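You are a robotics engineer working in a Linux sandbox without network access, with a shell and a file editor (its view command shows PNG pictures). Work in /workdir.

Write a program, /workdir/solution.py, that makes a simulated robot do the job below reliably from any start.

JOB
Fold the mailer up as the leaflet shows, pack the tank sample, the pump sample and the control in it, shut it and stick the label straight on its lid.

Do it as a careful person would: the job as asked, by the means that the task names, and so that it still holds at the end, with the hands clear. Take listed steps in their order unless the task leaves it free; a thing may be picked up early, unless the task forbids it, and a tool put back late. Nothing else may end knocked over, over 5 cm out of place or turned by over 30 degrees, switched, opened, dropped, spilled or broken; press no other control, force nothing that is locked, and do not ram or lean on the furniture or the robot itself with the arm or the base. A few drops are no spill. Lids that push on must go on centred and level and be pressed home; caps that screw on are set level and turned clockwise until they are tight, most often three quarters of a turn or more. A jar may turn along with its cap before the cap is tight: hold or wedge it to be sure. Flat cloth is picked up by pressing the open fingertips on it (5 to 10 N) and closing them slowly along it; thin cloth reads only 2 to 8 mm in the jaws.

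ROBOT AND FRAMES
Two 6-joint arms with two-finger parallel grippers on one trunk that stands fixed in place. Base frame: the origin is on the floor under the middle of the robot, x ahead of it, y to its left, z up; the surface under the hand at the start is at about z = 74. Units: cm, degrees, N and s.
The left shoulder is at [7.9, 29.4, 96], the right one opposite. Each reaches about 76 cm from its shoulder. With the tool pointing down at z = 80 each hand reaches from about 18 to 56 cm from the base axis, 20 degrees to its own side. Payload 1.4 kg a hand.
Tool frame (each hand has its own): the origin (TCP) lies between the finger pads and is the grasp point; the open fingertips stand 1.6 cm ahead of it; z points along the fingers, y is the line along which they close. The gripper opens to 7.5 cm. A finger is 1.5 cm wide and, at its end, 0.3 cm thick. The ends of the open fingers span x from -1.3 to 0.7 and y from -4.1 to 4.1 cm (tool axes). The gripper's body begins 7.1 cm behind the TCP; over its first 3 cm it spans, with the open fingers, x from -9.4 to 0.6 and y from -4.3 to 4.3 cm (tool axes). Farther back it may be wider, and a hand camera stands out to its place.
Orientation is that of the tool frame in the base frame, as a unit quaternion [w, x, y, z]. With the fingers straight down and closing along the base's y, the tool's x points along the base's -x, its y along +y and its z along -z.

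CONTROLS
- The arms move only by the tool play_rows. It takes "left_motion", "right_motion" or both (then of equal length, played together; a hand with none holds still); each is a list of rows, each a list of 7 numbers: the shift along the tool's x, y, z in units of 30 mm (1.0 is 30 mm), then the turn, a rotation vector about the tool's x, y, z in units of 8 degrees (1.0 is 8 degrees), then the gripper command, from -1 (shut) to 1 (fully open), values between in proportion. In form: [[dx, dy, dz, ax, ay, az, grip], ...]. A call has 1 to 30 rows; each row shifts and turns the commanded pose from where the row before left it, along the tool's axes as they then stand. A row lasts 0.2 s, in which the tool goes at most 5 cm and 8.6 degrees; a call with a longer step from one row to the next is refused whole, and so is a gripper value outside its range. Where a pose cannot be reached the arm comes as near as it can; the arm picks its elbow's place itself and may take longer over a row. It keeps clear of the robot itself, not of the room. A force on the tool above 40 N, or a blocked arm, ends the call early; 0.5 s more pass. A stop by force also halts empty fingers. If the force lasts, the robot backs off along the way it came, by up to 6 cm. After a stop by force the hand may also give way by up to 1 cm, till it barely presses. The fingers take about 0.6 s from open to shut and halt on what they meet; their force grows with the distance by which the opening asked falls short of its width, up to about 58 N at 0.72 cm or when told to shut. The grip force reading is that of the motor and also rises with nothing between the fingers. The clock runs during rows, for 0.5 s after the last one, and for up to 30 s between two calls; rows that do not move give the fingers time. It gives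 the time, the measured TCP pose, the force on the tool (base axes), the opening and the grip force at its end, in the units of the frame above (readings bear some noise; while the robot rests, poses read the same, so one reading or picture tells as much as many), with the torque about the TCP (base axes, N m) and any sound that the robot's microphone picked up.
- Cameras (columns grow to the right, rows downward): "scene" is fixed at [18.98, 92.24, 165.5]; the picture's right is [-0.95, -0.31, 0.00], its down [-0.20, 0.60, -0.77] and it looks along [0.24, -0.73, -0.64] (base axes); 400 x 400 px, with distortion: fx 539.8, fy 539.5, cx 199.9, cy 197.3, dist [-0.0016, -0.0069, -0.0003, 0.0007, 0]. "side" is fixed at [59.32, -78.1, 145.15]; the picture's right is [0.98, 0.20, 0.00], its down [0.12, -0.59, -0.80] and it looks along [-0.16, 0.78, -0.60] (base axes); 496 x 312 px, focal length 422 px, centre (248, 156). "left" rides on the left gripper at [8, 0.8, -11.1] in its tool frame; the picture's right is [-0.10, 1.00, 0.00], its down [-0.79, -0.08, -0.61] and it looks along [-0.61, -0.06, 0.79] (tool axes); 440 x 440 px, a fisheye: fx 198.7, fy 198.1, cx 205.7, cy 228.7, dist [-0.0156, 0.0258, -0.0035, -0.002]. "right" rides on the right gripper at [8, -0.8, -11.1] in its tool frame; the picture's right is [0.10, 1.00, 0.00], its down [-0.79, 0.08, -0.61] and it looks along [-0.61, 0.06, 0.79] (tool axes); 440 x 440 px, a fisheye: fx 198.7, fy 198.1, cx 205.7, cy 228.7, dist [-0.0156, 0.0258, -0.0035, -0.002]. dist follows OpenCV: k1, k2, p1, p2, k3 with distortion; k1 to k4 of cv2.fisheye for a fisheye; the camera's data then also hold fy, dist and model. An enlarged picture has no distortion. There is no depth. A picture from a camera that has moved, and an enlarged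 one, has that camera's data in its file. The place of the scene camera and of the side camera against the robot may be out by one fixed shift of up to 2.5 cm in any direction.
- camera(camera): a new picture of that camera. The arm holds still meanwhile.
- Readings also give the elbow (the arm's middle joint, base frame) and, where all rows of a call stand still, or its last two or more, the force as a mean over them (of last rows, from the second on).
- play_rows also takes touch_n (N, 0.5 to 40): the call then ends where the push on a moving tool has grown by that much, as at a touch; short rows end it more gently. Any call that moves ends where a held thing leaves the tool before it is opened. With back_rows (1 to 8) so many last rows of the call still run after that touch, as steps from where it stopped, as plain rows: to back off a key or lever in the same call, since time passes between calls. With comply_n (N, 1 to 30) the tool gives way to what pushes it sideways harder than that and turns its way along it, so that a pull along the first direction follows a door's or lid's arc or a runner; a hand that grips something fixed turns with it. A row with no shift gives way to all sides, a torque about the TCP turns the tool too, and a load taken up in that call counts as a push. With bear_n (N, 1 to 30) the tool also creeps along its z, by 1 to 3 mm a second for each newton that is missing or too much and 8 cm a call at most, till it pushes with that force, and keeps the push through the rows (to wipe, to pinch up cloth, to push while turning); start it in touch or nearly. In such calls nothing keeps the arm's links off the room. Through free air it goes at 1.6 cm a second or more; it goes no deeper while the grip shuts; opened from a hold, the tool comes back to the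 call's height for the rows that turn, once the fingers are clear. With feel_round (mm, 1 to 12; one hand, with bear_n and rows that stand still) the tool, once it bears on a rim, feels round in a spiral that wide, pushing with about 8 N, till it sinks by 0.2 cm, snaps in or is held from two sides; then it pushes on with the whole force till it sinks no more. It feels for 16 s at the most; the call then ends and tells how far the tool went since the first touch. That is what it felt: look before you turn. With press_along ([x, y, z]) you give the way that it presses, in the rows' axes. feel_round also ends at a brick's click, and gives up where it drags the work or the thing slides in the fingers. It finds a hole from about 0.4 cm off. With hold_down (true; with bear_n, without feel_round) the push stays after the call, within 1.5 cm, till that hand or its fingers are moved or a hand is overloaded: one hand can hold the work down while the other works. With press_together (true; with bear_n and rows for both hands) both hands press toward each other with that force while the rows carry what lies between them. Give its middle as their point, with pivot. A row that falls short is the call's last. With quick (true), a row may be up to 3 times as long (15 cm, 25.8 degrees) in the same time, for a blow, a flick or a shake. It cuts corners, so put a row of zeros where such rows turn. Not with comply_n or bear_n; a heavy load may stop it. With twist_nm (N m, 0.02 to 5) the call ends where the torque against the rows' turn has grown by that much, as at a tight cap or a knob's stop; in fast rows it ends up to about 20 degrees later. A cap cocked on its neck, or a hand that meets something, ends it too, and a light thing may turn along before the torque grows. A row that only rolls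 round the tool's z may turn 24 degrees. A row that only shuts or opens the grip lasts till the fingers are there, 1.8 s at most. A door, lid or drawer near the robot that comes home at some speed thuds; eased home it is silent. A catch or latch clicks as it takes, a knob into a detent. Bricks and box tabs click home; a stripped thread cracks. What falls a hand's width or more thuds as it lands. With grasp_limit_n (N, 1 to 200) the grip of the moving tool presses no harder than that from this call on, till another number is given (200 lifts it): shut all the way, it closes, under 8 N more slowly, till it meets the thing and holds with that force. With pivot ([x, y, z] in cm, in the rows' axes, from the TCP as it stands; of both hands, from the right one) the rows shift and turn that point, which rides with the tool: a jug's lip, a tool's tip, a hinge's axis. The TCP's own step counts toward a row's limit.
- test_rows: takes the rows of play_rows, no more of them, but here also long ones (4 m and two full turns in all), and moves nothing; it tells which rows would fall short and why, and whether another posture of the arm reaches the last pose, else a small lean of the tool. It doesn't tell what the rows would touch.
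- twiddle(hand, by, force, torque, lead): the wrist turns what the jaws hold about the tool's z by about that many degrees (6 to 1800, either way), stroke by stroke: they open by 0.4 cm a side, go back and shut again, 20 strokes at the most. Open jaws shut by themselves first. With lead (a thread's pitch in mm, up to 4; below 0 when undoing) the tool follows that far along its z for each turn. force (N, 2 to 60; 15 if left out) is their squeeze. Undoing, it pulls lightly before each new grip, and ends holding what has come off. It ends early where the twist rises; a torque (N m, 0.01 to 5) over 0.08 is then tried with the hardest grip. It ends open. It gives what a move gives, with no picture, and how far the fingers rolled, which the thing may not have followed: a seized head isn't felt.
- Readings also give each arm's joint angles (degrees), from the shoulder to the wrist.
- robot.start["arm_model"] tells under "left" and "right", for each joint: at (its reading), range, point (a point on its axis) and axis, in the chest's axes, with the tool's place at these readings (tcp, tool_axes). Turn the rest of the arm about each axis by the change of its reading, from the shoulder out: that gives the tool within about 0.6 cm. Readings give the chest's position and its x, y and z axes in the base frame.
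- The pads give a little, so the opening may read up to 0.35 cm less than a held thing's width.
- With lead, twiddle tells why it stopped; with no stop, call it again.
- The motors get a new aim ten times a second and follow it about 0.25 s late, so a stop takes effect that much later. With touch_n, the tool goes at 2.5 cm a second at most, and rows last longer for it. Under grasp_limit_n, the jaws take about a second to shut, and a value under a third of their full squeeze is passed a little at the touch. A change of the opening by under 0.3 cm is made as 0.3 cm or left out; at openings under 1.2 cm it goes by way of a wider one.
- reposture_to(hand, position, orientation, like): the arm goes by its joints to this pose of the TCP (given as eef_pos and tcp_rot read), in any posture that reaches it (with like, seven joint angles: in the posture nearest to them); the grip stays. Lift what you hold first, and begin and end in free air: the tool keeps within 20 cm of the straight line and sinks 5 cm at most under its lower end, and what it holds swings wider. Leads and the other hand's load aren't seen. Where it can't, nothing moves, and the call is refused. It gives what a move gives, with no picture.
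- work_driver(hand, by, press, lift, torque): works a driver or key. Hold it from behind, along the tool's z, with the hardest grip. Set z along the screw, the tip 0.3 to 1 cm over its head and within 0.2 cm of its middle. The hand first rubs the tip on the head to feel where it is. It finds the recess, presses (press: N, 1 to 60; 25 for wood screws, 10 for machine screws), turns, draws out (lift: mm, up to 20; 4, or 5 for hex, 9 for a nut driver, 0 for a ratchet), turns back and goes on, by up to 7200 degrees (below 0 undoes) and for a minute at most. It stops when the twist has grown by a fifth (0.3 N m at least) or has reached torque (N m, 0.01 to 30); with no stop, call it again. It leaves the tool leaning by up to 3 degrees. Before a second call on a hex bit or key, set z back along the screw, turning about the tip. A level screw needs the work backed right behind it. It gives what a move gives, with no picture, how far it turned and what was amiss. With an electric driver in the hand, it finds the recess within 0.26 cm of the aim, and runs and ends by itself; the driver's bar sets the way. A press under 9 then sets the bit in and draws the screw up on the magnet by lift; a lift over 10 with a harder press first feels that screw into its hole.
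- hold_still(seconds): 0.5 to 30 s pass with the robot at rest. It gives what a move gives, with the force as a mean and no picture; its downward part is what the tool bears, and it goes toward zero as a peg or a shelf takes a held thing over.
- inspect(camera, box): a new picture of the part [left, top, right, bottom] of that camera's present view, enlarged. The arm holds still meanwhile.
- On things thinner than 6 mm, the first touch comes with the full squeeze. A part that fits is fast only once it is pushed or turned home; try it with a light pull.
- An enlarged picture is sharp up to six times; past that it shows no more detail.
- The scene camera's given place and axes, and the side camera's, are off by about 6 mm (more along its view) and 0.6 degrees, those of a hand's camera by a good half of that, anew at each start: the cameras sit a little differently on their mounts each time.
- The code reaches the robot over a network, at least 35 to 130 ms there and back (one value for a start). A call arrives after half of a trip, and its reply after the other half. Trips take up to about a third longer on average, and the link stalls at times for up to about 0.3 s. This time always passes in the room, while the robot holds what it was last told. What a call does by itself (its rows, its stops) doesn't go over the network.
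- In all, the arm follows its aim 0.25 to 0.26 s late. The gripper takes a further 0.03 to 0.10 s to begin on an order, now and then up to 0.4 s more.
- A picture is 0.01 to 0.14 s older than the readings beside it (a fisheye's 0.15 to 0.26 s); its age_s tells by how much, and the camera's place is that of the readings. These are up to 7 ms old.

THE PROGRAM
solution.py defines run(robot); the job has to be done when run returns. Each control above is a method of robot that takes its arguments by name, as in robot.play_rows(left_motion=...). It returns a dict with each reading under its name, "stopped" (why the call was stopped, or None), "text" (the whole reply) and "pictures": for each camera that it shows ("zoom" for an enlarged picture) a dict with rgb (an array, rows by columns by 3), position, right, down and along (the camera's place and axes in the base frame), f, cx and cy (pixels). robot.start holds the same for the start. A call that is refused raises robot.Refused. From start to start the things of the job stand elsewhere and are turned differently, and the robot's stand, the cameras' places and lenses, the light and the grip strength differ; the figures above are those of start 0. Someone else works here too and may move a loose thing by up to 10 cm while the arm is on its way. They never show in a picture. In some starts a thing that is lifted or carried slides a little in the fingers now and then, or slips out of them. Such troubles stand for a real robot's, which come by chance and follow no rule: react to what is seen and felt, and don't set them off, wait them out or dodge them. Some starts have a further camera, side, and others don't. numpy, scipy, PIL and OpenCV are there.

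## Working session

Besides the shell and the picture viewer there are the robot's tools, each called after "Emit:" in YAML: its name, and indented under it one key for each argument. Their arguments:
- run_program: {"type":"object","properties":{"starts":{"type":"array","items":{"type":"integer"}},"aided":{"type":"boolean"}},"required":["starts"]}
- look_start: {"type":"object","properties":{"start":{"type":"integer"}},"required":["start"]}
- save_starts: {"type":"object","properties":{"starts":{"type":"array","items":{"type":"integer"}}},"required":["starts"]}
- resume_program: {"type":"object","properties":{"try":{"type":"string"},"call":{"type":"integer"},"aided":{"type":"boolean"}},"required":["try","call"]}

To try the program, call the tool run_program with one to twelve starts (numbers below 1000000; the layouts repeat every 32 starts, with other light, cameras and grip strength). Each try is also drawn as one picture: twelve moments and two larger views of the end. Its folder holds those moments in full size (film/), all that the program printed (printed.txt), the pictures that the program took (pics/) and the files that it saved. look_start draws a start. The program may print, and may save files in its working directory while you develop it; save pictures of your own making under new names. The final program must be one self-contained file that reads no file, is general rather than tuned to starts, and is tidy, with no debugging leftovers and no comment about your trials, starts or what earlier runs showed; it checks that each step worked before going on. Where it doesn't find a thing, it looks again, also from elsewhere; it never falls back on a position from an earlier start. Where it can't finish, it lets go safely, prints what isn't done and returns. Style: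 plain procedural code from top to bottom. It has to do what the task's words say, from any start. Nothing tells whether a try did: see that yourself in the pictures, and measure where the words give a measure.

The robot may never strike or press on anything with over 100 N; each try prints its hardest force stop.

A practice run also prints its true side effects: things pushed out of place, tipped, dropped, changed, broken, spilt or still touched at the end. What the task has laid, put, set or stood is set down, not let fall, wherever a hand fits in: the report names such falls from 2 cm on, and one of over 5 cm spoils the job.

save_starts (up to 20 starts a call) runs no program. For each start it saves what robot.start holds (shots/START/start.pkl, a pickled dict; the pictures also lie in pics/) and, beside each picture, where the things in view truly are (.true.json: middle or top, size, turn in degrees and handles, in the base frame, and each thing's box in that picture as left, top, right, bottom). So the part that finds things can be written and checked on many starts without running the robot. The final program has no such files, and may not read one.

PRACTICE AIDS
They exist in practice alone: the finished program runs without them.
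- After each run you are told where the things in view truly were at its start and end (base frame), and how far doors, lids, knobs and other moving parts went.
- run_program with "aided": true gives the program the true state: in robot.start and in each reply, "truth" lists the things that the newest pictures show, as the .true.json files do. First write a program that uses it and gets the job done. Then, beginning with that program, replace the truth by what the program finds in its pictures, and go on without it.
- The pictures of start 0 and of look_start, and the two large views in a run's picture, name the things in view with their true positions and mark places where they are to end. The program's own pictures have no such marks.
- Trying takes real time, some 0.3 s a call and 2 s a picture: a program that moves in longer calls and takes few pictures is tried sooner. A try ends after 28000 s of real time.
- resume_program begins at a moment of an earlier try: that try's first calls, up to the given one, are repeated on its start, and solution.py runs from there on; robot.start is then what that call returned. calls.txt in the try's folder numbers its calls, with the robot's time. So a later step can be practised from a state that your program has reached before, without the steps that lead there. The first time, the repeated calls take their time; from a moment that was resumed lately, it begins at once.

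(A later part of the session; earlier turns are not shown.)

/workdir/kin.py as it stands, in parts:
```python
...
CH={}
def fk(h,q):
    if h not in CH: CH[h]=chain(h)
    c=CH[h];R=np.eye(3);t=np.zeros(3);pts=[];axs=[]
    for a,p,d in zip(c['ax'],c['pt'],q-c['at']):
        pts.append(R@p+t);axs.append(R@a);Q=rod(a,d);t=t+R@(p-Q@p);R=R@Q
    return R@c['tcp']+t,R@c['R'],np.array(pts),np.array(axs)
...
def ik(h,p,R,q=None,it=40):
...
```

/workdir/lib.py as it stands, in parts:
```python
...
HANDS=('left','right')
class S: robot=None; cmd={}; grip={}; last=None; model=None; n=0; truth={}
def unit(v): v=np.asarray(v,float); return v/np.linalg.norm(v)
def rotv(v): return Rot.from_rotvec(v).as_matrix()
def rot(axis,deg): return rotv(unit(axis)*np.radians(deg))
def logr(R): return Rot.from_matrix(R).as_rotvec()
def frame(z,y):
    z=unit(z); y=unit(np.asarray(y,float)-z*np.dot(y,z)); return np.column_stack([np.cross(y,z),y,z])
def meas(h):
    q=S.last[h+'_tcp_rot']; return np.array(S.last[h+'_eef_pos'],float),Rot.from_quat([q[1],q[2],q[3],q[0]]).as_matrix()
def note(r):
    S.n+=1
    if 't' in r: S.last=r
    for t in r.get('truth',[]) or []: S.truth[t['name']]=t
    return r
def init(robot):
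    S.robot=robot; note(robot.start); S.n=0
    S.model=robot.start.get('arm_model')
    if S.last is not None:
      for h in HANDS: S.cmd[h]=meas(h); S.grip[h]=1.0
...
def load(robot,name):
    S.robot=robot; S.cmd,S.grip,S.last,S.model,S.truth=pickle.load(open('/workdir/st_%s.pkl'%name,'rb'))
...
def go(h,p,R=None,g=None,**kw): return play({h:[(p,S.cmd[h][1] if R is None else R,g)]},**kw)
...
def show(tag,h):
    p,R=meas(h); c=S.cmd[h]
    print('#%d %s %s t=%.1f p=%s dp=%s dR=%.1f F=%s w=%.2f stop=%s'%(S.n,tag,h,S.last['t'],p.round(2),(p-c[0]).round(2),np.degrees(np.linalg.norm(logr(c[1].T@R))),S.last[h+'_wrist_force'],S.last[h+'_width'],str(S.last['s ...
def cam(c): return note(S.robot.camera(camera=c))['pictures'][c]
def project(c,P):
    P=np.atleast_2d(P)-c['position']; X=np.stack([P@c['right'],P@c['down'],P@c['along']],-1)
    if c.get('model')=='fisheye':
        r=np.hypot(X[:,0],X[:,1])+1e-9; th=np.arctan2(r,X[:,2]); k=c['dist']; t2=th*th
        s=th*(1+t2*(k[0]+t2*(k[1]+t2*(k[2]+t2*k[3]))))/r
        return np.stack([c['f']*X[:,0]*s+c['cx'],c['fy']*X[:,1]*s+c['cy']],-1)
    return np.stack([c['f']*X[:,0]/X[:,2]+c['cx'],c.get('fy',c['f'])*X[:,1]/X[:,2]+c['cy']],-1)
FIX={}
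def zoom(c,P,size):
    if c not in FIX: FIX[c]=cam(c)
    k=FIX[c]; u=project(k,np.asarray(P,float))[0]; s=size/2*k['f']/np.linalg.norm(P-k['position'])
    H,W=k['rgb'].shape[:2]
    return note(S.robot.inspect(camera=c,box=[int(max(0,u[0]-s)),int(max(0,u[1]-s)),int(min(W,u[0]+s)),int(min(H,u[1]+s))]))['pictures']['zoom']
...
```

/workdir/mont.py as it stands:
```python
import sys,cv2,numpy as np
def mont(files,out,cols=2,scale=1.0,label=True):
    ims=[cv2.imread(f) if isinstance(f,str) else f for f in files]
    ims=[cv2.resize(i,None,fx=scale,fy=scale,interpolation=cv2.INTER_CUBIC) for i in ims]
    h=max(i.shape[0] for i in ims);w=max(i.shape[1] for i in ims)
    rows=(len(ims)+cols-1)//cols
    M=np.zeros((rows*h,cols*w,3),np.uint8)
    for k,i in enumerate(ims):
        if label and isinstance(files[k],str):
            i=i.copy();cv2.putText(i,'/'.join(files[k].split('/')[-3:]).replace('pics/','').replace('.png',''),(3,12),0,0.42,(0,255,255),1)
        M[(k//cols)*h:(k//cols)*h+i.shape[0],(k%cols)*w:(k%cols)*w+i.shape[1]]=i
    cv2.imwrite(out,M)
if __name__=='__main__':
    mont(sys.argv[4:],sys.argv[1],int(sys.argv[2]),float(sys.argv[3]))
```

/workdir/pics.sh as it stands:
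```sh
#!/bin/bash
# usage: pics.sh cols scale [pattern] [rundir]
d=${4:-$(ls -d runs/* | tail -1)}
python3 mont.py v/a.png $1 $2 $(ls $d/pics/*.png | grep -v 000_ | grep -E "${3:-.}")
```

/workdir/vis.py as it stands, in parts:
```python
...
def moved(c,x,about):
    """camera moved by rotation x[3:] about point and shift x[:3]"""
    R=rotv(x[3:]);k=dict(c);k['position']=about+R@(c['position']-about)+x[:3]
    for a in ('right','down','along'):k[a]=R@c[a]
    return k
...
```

```bash
cd /workdir; cat > calan3.py <<'E'
from vis import *
from kin import *
import kin
np.set_printoptions(precision=2,suppress=True,linewidth=180)
out=pickle.load(open('v/cal2.pkl','rb'))
def grav(p,R,pts,axs):
    cs=[(1.2,(pts[1]+pts[2])/2,2),(0.9,(pts[2]+pts[3])/2,3),(0.45,(pts[3]+pts[4])/2,4),(0.4,pts[5],5),(0.7,p+R@[-4,0,-10],6)]
    return np.array([sum(m*np.cross(c-pts[j],[0,0,-9.81])@axs[j]/100 for m,c,k in cs if j<k) for j in range(6)])
for key,rows in out.items():
  S.model=pickle.load(open(f'runs/{key[0]}/cal.pkl','rb'))[0];kin.CH.clear();h=key[1]
  G=[grav(*r[1:5]) for r in rows];F0=[fk(h,r[0]) for r in rows]
  D=[np.sign(b[0]-a[0]) for a,b in zip([rows[0]]+rows[:-1],rows)]
  for mode in ('off','flex','flex dir','flex dir base','flex dir base gain','flex dir base sign'):
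    pr=np.r_[[0.1]*6,[.5]*3,[.008]*3,[0.01*('flex' in mode)]*6,[0.01*('dir' in mode)]*6,[0.5 if 'base' in mode else .03]*3,[0.01*('base' in mode)]*2,0.005,[0.02*('gain' in mode)]*6,[0.02*('sign' in mode)]*6]+1e-7
    def f(th):
        res=[]
        for (q,p,R,pts,axs,x,sd,r,c),g,f0,d in zip(rows,G,F0,D):
            a,A,_,_=fk(h,q+th[:6]+th[12:18]*g+th[18:24]*d+th[30:36]*(q-np.radians([0,30,90,30,90,0]))+th[36:42]*np.tanh(g/.05))
            a=a+p-f0[0];A=A@f0[1].T@R
            cp=R.T@(c['position']-p);Q=rotv(th[9:12])
            a=a+A@(cp+th[6:9]-Q@cp);A=A@Q
            B=rotv(th[27:30]);a=B@(a-[36,9,74])+[36,9,74]+th[24:27];A=B@A
            res.append(np.r_[p+x[:3]-a,25*logr(rotv(x[3:])@R@A.T)])
        return np.r_[np.hstack(res)/0.1,th/pr]
    r=least_squares(lambda u:f(u*pr),np.zeros(42),loss='soft_l1',f_scale=2,max_nfev=12);th=r.x*pr
    res=r.fun[:-42].reshape(-1,6)*0.1;res[:,3:]*=57.3/25
    print(key,mode,len(rows),'mad',1.48*np.median(np.abs(res),0))
    if mode in('off','flex dir base sign'):print('      off',np.degrees(th[:6]),'cam',th[6:9],np.degrees(th[9:12]),'\n      flex',np.degrees(th[12:18]),'dir',np.degrees(th[18:24]),'base',th[24:27],np.degrees(th[27:30]),'sign',np.degrees(th[36:]))
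E
python3 calan3.py
```

```text
('011_start5', 'left') off 22 mad [0.05 0.2  0.1  0.39 0.17 0.17]
      off [ 0.84  0.36  0.08  1.59  2.54 -1.18] cam [-0.35 -0.02  0.84] [-0.13 -0.19 -0.01] 
      flex [ 0. -0.  0.  0. -0.  0.] dir [-0. -0.  0. -0. -0. -0.] base [ 0.73 -0.08 -0.02] [ 0.   -0.    0.51] sign [-0.  0. -0.  0.  0.  0.]
('011_start5', 'left') flex 22 mad [0.1  0.26 0.1  0.4  0.21 0.15]
('011_start5', 'left') flex dir 22 mad [0.11 0.15 0.11 0.3  0.16 0.17]
('011_start5', 'left') flex dir base 22 mad [0.07 0.05 0.05 0.1  0.11 0.14]
('011_start5', 'left') flex dir base gain 22 mad [0.05 0.06 0.03 0.21 0.09 0.11]
('011_start5', 'left') flex dir base sign 22 mad [0.04 0.05 0.04 0.1  0.11 0.13]
      off [ 0.29  0.49 -0.1   1.99  2.23 -1.11] cam [-0.34  0.03  0.88] [-0.02 -0.26 -0.  ] 
      flex [ 0.    0.05  0.04  0.36 -0.04  0.  ] dir [-0.1  -0.03 -0.01 -0.03 -0.04 -0.07] base [ 1.12 -0.48  0.31] [ 0.03 -1.16 -0.02] sign [ 0.    0.02 -0.    0.14  0.14 -0.01]
('011_start5', 'right') off 22 mad [0.32 0.5  0.42 0.27 0.27 0.26]
      off [ 1.84 -1.86  5.58 -9.76  0.53  1.25] cam [ 0.66  0.42 -1.39] [-0.03 -0.41 -0.05] 
      flex [-0.  0.  0.  0.  0.  0.] dir [-0.  0. -0.  0. -0.  0.] base [-0.04 -0.04 -0.01] [ 0.   -0.   -0.65] sign [-0.  0. -0.  0.  0.  0.]
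('011_start5', 'right') flex 22 mad [0.16 0.36 0.3  0.32 0.15 0.27]
('011_start5', 'right') flex dir 22 mad [0.21 0.41 0.28 0.32 0.14 0.23]
('011_start5', 'right') flex dir base 22 mad [0.06 0.12 0.08 0.14 0.12 0.21]
('011_start5', 'right') flex dir base gain 22 mad [0.05 0.13 0.1  0.24 0.11 0.21]
('011_start5', 'right') flex dir base sign 22 mad [0.06 0.13 0.08 0.16 0.15 0.19]
      off [ 0.4   0.87 -3.65 -6.76 -1.14  1.34] cam [ 0.45  0.18 -0.53] [ 0.09 -0.35 -0.03] 
      flex [-0.   -0.07  0.85  0.24  0.17 -0.01] dir [-0.1  -0.01 -0.02 -0.05 -0.01 -0.09] base [-1.56 -0.81  0.28] [-0.46 -1.54 -0.07] sign [-0.    0.03 -0.14 -0.23  0.14 -0.39]
('011_start7', 'left') off 22 mad [0.16 0.3  0.2  0.28 0.18 0.17]
      off [-1.85  2.4  -2.91  4.67  0.17  1.71] cam [ 0.35  0.05 -0.11] [-0.38 -0.44 -0.02] 
      flex [ 0. -0.  0.  0. -0. -0.] dir [-0. -0. -0. -0.  0. -0.] base [ 0.12 -0.05 -0.01] [ 0.   -0.   -1.41] sign [ 0.  0.  0.  0.  0. -0.]
('011_start7', 'left') flex 22 mad [0.17 0.25 0.13 0.28 0.22 0.2 ]
('011_start7', 'left') flex dir 22 mad [0.11 0.13 0.13 0.26 0.13 0.31]
('011_start7', 'left') flex dir base 22 mad [0.06 0.07 0.04 0.14 0.1  0.09]
('011_start7', 'left') flex dir base gain 22 mad [0.04 0.07 0.03 0.14 0.1  0.1 ]
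('011_start7', 'left') flex dir base sign 22 mad [0.07 0.07 0.04 0.13 0.11 0.08]
      off [-0.43  0.19 -0.76  4.58 -0.26  1.97] cam [ 0.34  0.01 -0.36] [-0.28 -0.57 -0.01] 
      flex [-0.    0.11 -0.12  0.34  0.25  0.  ] dir [-0.17 -0.07 -0.07 -0.04 -0.05 -0.05] base [ 1.63  0.21 -0.42] [ 0.04 -0.81 -0.14] sign [-0.    0.01 -0.03  0.44  0.04  0.17]
('011_start7', 'right') off 22 mad [0.16 0.17 0.34 0.35 0.18 0.25]
      off [ 2.65 -1.66  3.94 -8.6   2.2  -3.12] cam [ 0.63  0.04 -1.13] [-0.14 -0.43 -0.02] 
      flex [ 0.  0.  0.  0. -0.  0.] dir [-0.  0. -0.  0.  0. -0.] base [-0.12 -0.11  0.01] [-0.   -0.   -2.41] sign [ 0.  0. -0. -0. -0. -0.]
('011_start7', 'right') flex 22 mad [0.18 0.32 0.24 0.65 0.46 0.4 ]
('011_start7', 'right') flex dir 22 mad [0.16 0.3  0.21 0.64 0.33 0.28]
('011_start7', 'right') flex dir base 22 mad [0.08 0.12 0.18 0.25 0.16 0.13]
('011_start7', 'right') flex dir base gain 22 mad [0.09 0.1  0.07 0.23 0.15 0.07]
('011_start7', 'right') flex dir base sign 22 mad [0.04 0.05 0.04 0.1  0.09 0.08]
      off [ 0.25 -0.81  0.6  -6.42  1.26 -2.77] cam [ 0.65  0.08 -0.66] [-0.16 -0.36 -0.03] 
      flex [-0.    0.09  0.06  0.26  0.13 -0.  ] dir [-0.1   0.    0.    0.02  0.   -0.04] base [-1.9   0.28  0.28] [-0.19 -1.36 -0.25] sign [-0.   -0.03  0.02 -0.19  0.12 -0.1 ]
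```

```bash
cd /workdir; cat > solution.py <<'E'
import sys; sys.path.insert(0,'/workdir')
from kin import *
def run(robot):
    init(robot); FIX.update({c:robot.start['pictures'][c] for c in ('scene','side')})
    p,R=S.cmd['left']
    p=np.array([42,30,86.])
    go('left',p,R,1,rest=1)
    for g in (1,-0.98):
        go('left',p,R,g,rest=4); show('g','left')
        cam('left'); note(robot.inspect(camera='left',box=[130,170,290,330]))
    note(robot.inspect(camera='left',box=[170,175,245,250]))
    # seen square on by the scene camera
    k=FIX['scene']; p=np.array([38,38,96.]); v=unit(p-k['position'])
    for y,z,g in ((v,-k['right'],-0.98),(k['down'],-k['right'],-0.98),(k['down'],-k['right'],1)):
        z=unit(z-v*(z@v)); R=frame(z,y)
        for RR in (R,R@rot([0,0,1],180)):
            for pp in (p,p+[10,0,0],p+[15,0,0]):
                q,e,m=ik('left',pp,RR); print(e,m)
    z=unit(np.cross(k['down'],v)); z*=np.sign(z[0]); p=np.array([52,38,96.]); v=unit(p-k['position']); z=unit(z-v*(z@v))
    for y,g in ((v,-0.98),(np.cross(v,z),-0.98),(np.cross(v,z),1)):
        c=[(ik('left',p,frame(z,s*y)),s) for s in (1,-1)]; c.sort(key=lambda a:a[0][1]-0.001*a[0][2].min()); R=frame(z,c[0][1]*y)
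        go('left',p,R,g,rest=3); show('g','left'); zoom('scene',p+R@[-3,0,-5],17); zoom('scene',p,7)
        pickle.dump(meas('left'),open('m%d.pkl'%S.n,'wb'))
E
```

```text
(no output)
```

Emit:
run_program:
  starts: [0]
  aided: true

```text
start 0: the program ran to its end; ended at 15 s after 17 calls; force stops 0; side effects: none; picture: runs/012_start0/film.png
truly, at the start (base frame, cm): mailer middle [38.9, -0.7, 74.1], turned -102.0 degrees; tank sample middle [42.1, 31.8, 75.7], turned -121.0 degrees; mailer inside top [39.3, -0.8, 74.3], turned -102.0 degrees; pump sample middle [55.2, 18.7, 75.7], turned -37.0 degrees; control middle [60.1, 28.1, 75.7], turned -14.0 degrees; label middle [55.5, -27.8, 81.5], turned -85.0 degrees; mailer left inner wall middle [42.7, 17.0, 74.1], turned to -0.0 degrees (shut 90.0, open 0.0); mailer left wall top middle [42.0, 13.9, 74.1], turned to -0.0 degrees (shut 90.0, open 0.0); mailer left front ear middle [33.4, 11.4, 74.1], turned to -0.0 degrees (shut 90.0, open 0.0); mailer left outer wall middle [41.3, 10.8, 74.1], turned to -0.0 degrees (shut 90.0, open 0.0); mailer left back ear middle [48.9, 8.1, 74.1], turned to 0.0 degrees (shut 90.0, open 0.0); mailer front wall middle [31.0, 1.0, 74.1], turned to 0.0 degrees (shut 90.0, open 0.0); mailer left lid wing middle [56.6, 5.5, 74.1], turned to 0.0 degrees (shut 90.0, open 0.0); mailer back wall middle [46.8, -2.4, 74.1], turned to -0.0 degrees (shut 90.0, open 0.0); mailer lid middle [54.5, -4.1, 74.1], turned to -0.0 degrees (shut 90.0, open 0.0); white lead middle [38.4, 49.0, 74.2]
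truly, at the end (base frame, cm): mailer middle [38.9, -0.7, 74.1], turned -102.0 degrees; tank sample middle [42.1, 31.8, 75.7], turned -121.0 degrees; mailer inside top [39.3, -0.8, 74.3], turned -102.0 degrees; pump sample middle [55.2, 18.7, 75.7], turned -37.0 degrees; control middle [60.1, 28.1, 75.7], turned -14.0 degrees; label middle [55.5, -27.8, 81.5], turned -85.0 degrees; white plug middle [50.4, 46.8, 74.6], turned -90.0 degrees; white plug middle [50.4, 51.2, 74.6], turned -90.0 degrees; white lead middle [38.4, 49.0, 74.2]; red plug middle [50.4, 58.8, 74.6], turned -90.0 degrees; mailer left inner wall middle [42.7, 17.0, 74.1], turned to -0.0 degrees (shut 90.0, open 0.0); red plug middle [50.4, 63.2, 74.6], turned -90.0 degrees; mailer left wall top middle [42.0, 13.9, 74.1], turned to -0.0 degrees (shut 90.0, open 0.0); red lead middle [38.4, 61.0, 74.2]; mailer right inner wall middle [35.1, -18.5, 74.1], turned to -0.0 degrees (shut 90.0, open 0.0); label feeder middle [59.8, -27.4, 77.7], turned -85.0 degrees
truly, parts that move: mailer left inner wall turns from 90 (shut) to 0 (open) degrees: -0 at the start, -0 to -0 on the way, -0 at the end; mailer left wall top turns from 90 (shut) to 0 (open) degrees: -0 at the start, -0 to -0 on the way, -0 at the end; mailer left front ear turns from 90 (shut) to 0 (open) degrees: -0 at the start, -0 to -0 on the way, -0 at the end; mailer left outer wall turns from 90 (shut) to 0 (open) degrees: -0 at the start, -0 to -0 on the way, -0 at the end; mailer left back ear turns from 90 (shut) to 0 (open) degrees: 0 at the start, 0 to 0 on the way, 0 at the end; mailer front wall turns from 90 (shut) to 0 (open) degrees: 0 at the start, 0 to 0 on the way, 0 at the end; mailer left lid wing turns from 90 (shut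) to 0 (open) degrees: 0 at the start, 0 to 0 on the way, 0 at the end; mailer back wall turns from 90 (shut) to 0 (open) degrees: -0 at the start, -0 to -0 on the way, -0 at the end
#2 g left t=3.1 p=[42.2  29.95 86.5 ] dp=[ 0.2  -0.05  0.5 ] dR=0.5 F=[-0.5, -0.3, 0.5] w=7.49 stop=None
#5 g left t=5.6 p=[42.15 29.94 86.28] dp=[ 0.15 -0.06  0.28] dR=0.3 F=[0.7, 0.0, 1.1] w=0.00 stop=None
19.849273297618677 [122.5071899   75.78006879   0.           0.          77.01782688
   0.        ]
7.989925194971575 [133.8032343   85.08469306  17.20284629   0.          84.81809959
   0.        ]
3.7590815909094735 [136.67027608  82.36047394  30.42121323   0.          80.88164718
   0.        ]
0.26159903391243683 [149.84423306  87.14229585   0.           2.97231023  67.43491334
  67.40091798]
0.0035500127625500977 [149.17306536 102.22526527  22.22853317   8.918672    68.10429647
  67.40597526]
0.00479471412308794 [148.99156257  95.31686912  34.2600461   14.04129367  68.28632101
  67.40726903]
2.119539261443562 [126.79865906  84.12856943   0.           3.63684177  85.51975051
  67.50052872]
0.008479819910155142 [134.85713505 101.58514072  18.707541     7.61354655  82.42247508
  67.57074697]
0.007173226151464927 [136.97802935  97.55865749  30.30423491  12.35277189  80.30135009
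  67.58962957]
15.929190187746793 [152.68515211  80.02540326   0.           0.          61.13110295
   0.        ]
5.320054983343252 [149.74637136  84.36831292  21.96411964   0.          66.64464804
   0.        ]
3.1919241380411933 [149.08745174  81.13905335  34.59289222   0.20531963  68.19133378
   0.        ]
2.119539261443562 [126.79865906  84.12856943   0.           3.63684177  85.51975051
  67.50052872]
0.008479819910155142 [134.85713505 101.58514072  18.707541     7.61354655  82.42247508
  67.57074697]
0.007173226151464927 [136.97802935  97.55865749  30.30423491  12.35277189  80.30135009
  67.58962957]
15.929190187746793 [152.68515211  80.02540326   0.           0.          61.13110295
   0.        ]
5.320054983343252 [149.74637136  84.36831292  21.96411964   0.          66.64464804
   0.        ]
3.1919241380411933 [149.08745174  81.13905335  34.59289222   0.20531963  68.19133378
   0.        ]
#9 g left t=9.6 p=[52.02 37.87 96.1 ] dp=[ 0.02 -0.13  0.1 ] dR=0.4 F=[-1.3, -0.1, 1.1] w=0.00 stop=None
#12 g left t=13.3 p=[52.1  37.93 96.35] dp=[ 0.1  -0.07  0.35] dR=0.2 F=[-0.7, -0.5, 1.2] w=0.00 stop=None
#15 g left t=15.2 p=[52.09 38.   96.07] dp=[0.09 0.   0.07] dR=0.6 F=[1.1, 0.4, -1.0] w=7.49 stop=None
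```

```bash
cd /workdir; ./pics.sh 3 1.2 zoom
```

```text
(no output)
```

View /workdir/v/a.png

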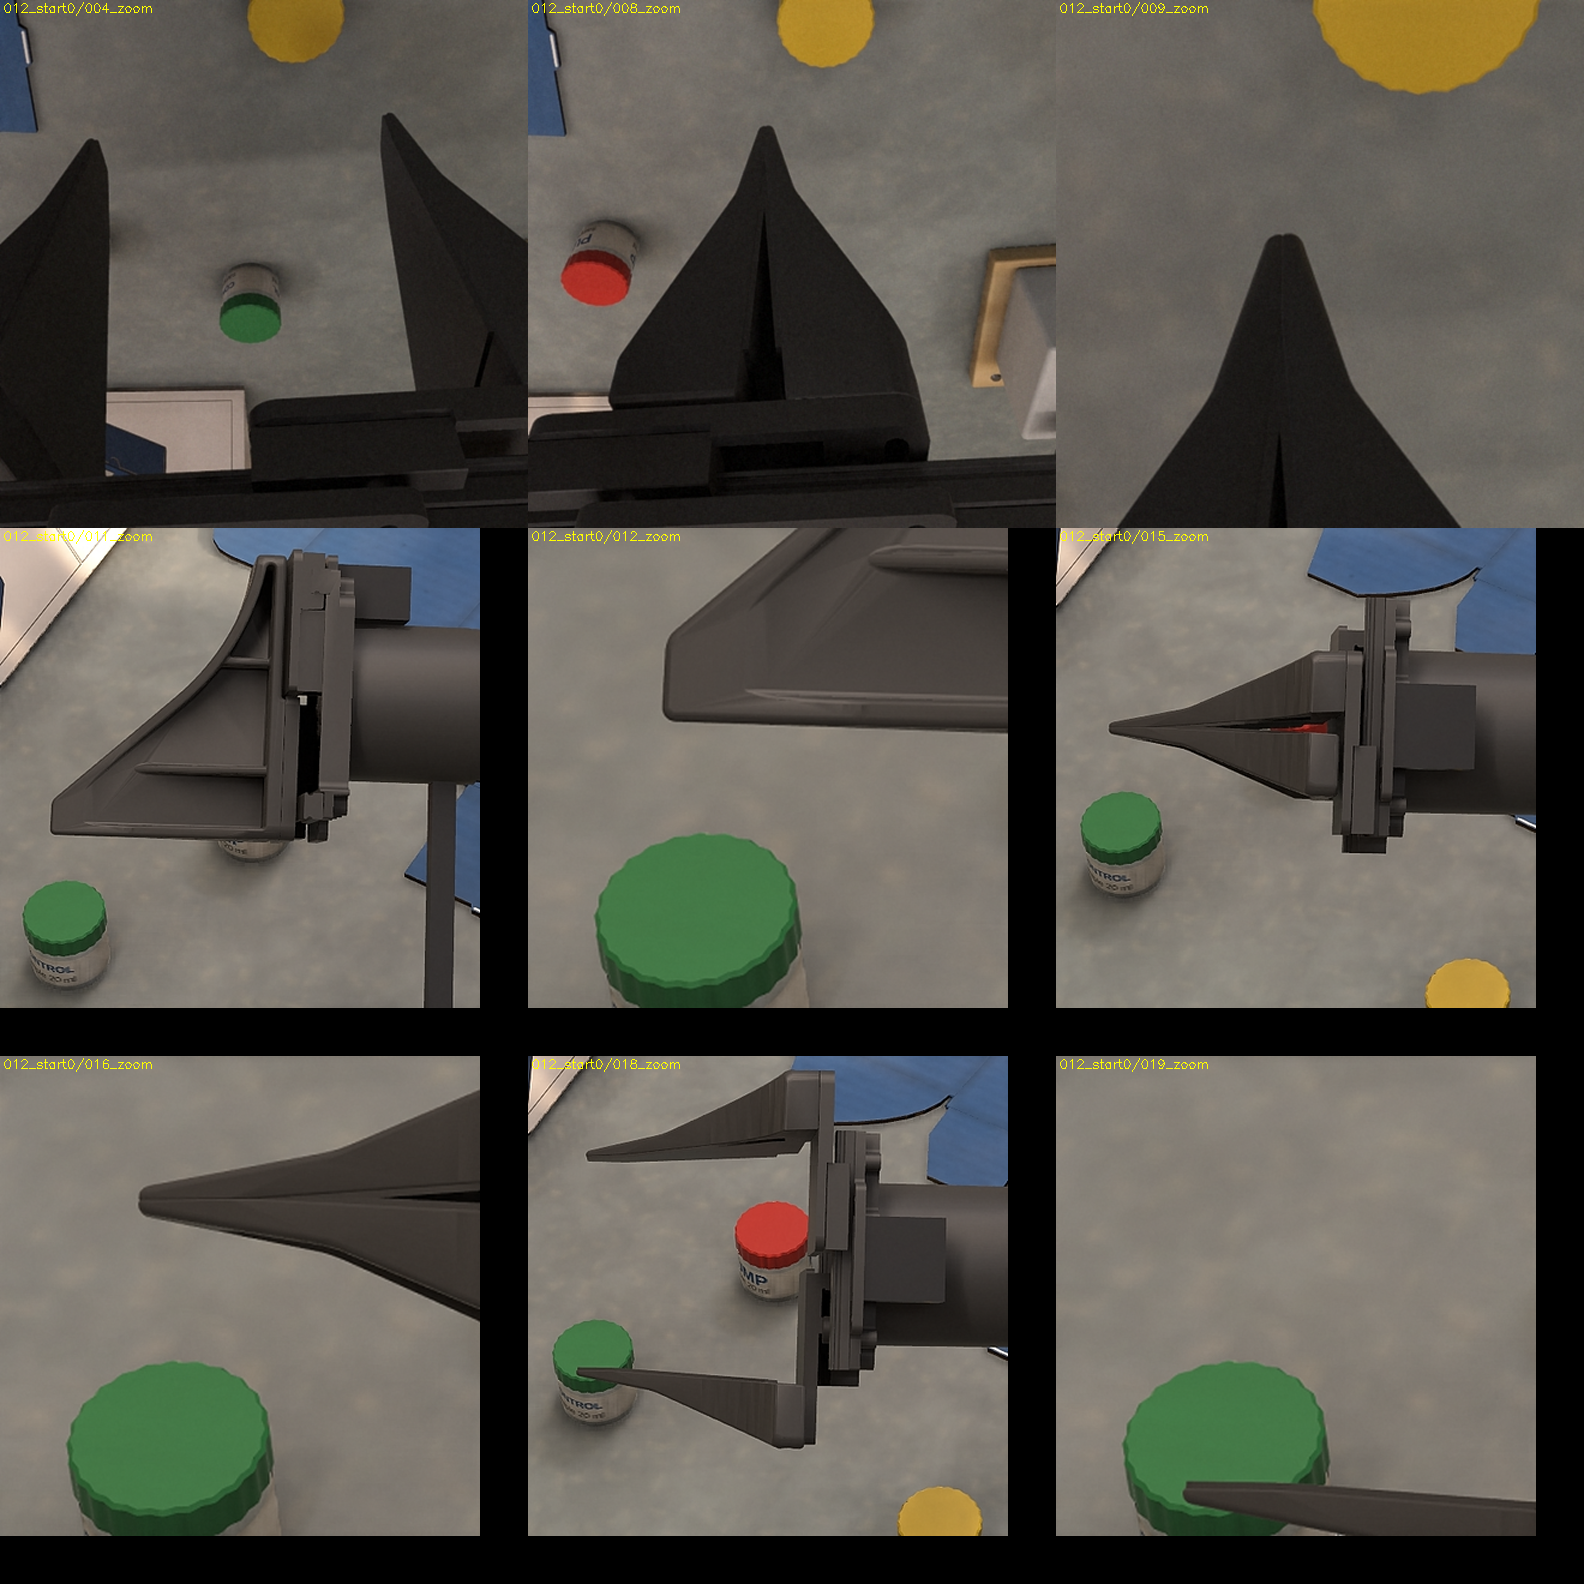

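```bash
cd /workdir; cat > fing.py <<'E'
from vis import *
np.set_printoptions(precision=2,suppress=True,linewidth=180)
V0=np.array([[0.7,2.6,-5.6],[0.62,0.73,-1.25],[0.62,0.2,1.55],[0.62,0,1.6],[-0.55,0,1.6],[-2.9,0,-1.2]])
def fpts(V,w):
    P=[];T=[]
    for (a,b),fs in zip(((0,1),(1,2),(3,4),(4,5)),(np.linspace(.3,.9,8),np.linspace(.15,.85,8),np.linspace(.35,.75,3),np.linspace(.15,.9,8))):
        for f in fs:
            p=V[a]+(V[b]-V[a])*f;t=unit(V[b]-V[a])
            for s in (1,-1): P.append((p+[0,w/2,0])*[1,s,1]);T.append(t*[1,s,1]*s)
    return np.array(P),np.array(T)
def toolcam(c,p,R):
    k=dict(c);k['position']=R.T@(c['position']-p)
    for a in ('right','down','along'):k[a]=R.T@c[a]
    return k
def fedges(c,P,T,reach,G):
    u=project(c,P);t=project(c,P+T*.05)-u;n=np.stack([t[:,1],-t[:,0]],-1);n/=-np.linalg.norm(n,axis=1)[:,None]
    s=np.arange(-reach-1,reach+1.01,0.5);U=u[:,None]+s[None,:,None]*n[:,None]
    prof=map_coordinates(G,[U[...,1],U[...,0]],order=1);g=prof[:,4:]-prof[:,:-4];ss=s[2:-2]
    k=np.clip(np.argmax(g,1),1,len(ss)-2);i=np.arange(len(P));a,b,d=g[i,k-1],g[i,k],g[i,k+1]
    off=ss[k]+0.25*np.clip((a-d)/np.minimum(a-2*b+d,-1e-3),-1,1)
    return u+off[:,None]*n,n,b>15
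def ffit(c,w,V):
    P,T=fpts(V,w);G=cv2.GaussianBlur(c['rgb'].max(2).astype(np.float32),(0,0),.6);x=np.zeros(6)
    for reach in (9,6,3,2):
        q,n,ok=fedges(moved(c,x,c['position']),P,T,reach,G)
        r=least_squares(lambda x:np.r_[((project(moved(c,x,c['position']),P[ok])-q[ok])*n[ok]).sum(1),x[:3]*.3/.4,x[3:]*.3/.006],x,loss='cauchy',f_scale=max(.4,reach/4));x=r.x
    return x,q,n,ok,r.fun[:-6]
if __name__=='__main__':
    cs=[]
    for s in range(32):
        d=pickle.load(open(f'shots/{s}/start.pkl','rb'));S.last=d
        for h in HANDS: cs.append((toolcam(d['pictures'][h],*meas(h)),d[h+'_width']))
    V=V0.copy()
    for it in range(4):
        fits=[ffit(c,w,V) for c,w in cs];X=np.array([f[0] for f in fits]);print('mean',X.mean(0)[:3],np.degrees(X.mean(0)[3:]),'sd',X.std(0)[:3],np.degrees(X.std(0)[3:]),'rms',np.median([np.median(np.abs(f[4]))*1.48 for f in fits]))
        m=np.median(X,0)
        def f(v):
            W=v.reshape(-1,3);P,T=fpts(W,7.49)
            return np.r_[np.hstack([((project(moved(c,x-m,c['position']),P[ok])-q[ok])*n[ok]).sum(1) for (c,w),(x,q,n,ok,_) in zip(cs,fits)]),(W-V0).ravel()*5]
        V=least_squares(f,V.ravel(),loss='cauchy',f_scale=.5,max_nfev=8).x.reshape(-1,3)
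    print(V.round(3).tolist()); print(X[[0,1,10,11,14,15],:3])
    import mont;ims=[]
    for k in (0,1,10,11,14,15):
        c,w=cs[k];im=cv2.resize(np.clip(c['rgb'][:,:,::-1]*1.5,0,255).astype(np.uint8),None,fx=3,fy=3,interpolation=cv2.INTER_CUBIC)
        for p in project(moved(c,X[k],c['position']),fpts(V,w)[0]): cv2.circle(im,tuple(int(round(v)) for v in (p+.5)*3-.5),1,(0,255,0),-1)
        ims.append(im[540:900,270:1020])
    mont.mont(ims[:4],'v/a.png',2,.8)
E
python3 fing.py
```

```text
mean [0.15 0.07 0.23] [-0.16 -0.84  0.02] sd [0.29 0.23 0.34] [0.2  0.28 0.17] rms 0.15277850642197371
mean [-0.34  0.08  0.19] [-0.16  1.51  0.03] sd [0.27 0.23 0.34] [0.2  0.31 0.15] rms 0.3160095238350302
mean [-0.22  0.07  0.14] [-0.17  0.85 -0.01] sd [0.27 0.23 0.34] [0.22 0.31 0.15] rms 0.2627528885010365
mean [-0.19  0.06  0.15] [-0.16  0.71 -0.02] sd [0.27 0.26 0.36] [0.48 0.61 0.16] rms 0.3252154283845754
[[1.785, 5.99, -16.306], [0.769, 0.687, -1.989], [0.314, -1.407, 12.713], [0.591, -0.195, 1.637], [-1.608, -0.19, -0.361], [-10.195, 0.431, -11.953]]
[[-0.4  -0.09 -0.15]
 [-0.12  0.25  0.37]
 [-0.34  0.05  1.04]
 [-0.25  0.13 -0.34]
 [ 0.14 -0.   -0.2 ]
 [ 0.34  0.04 -0.41]]
```

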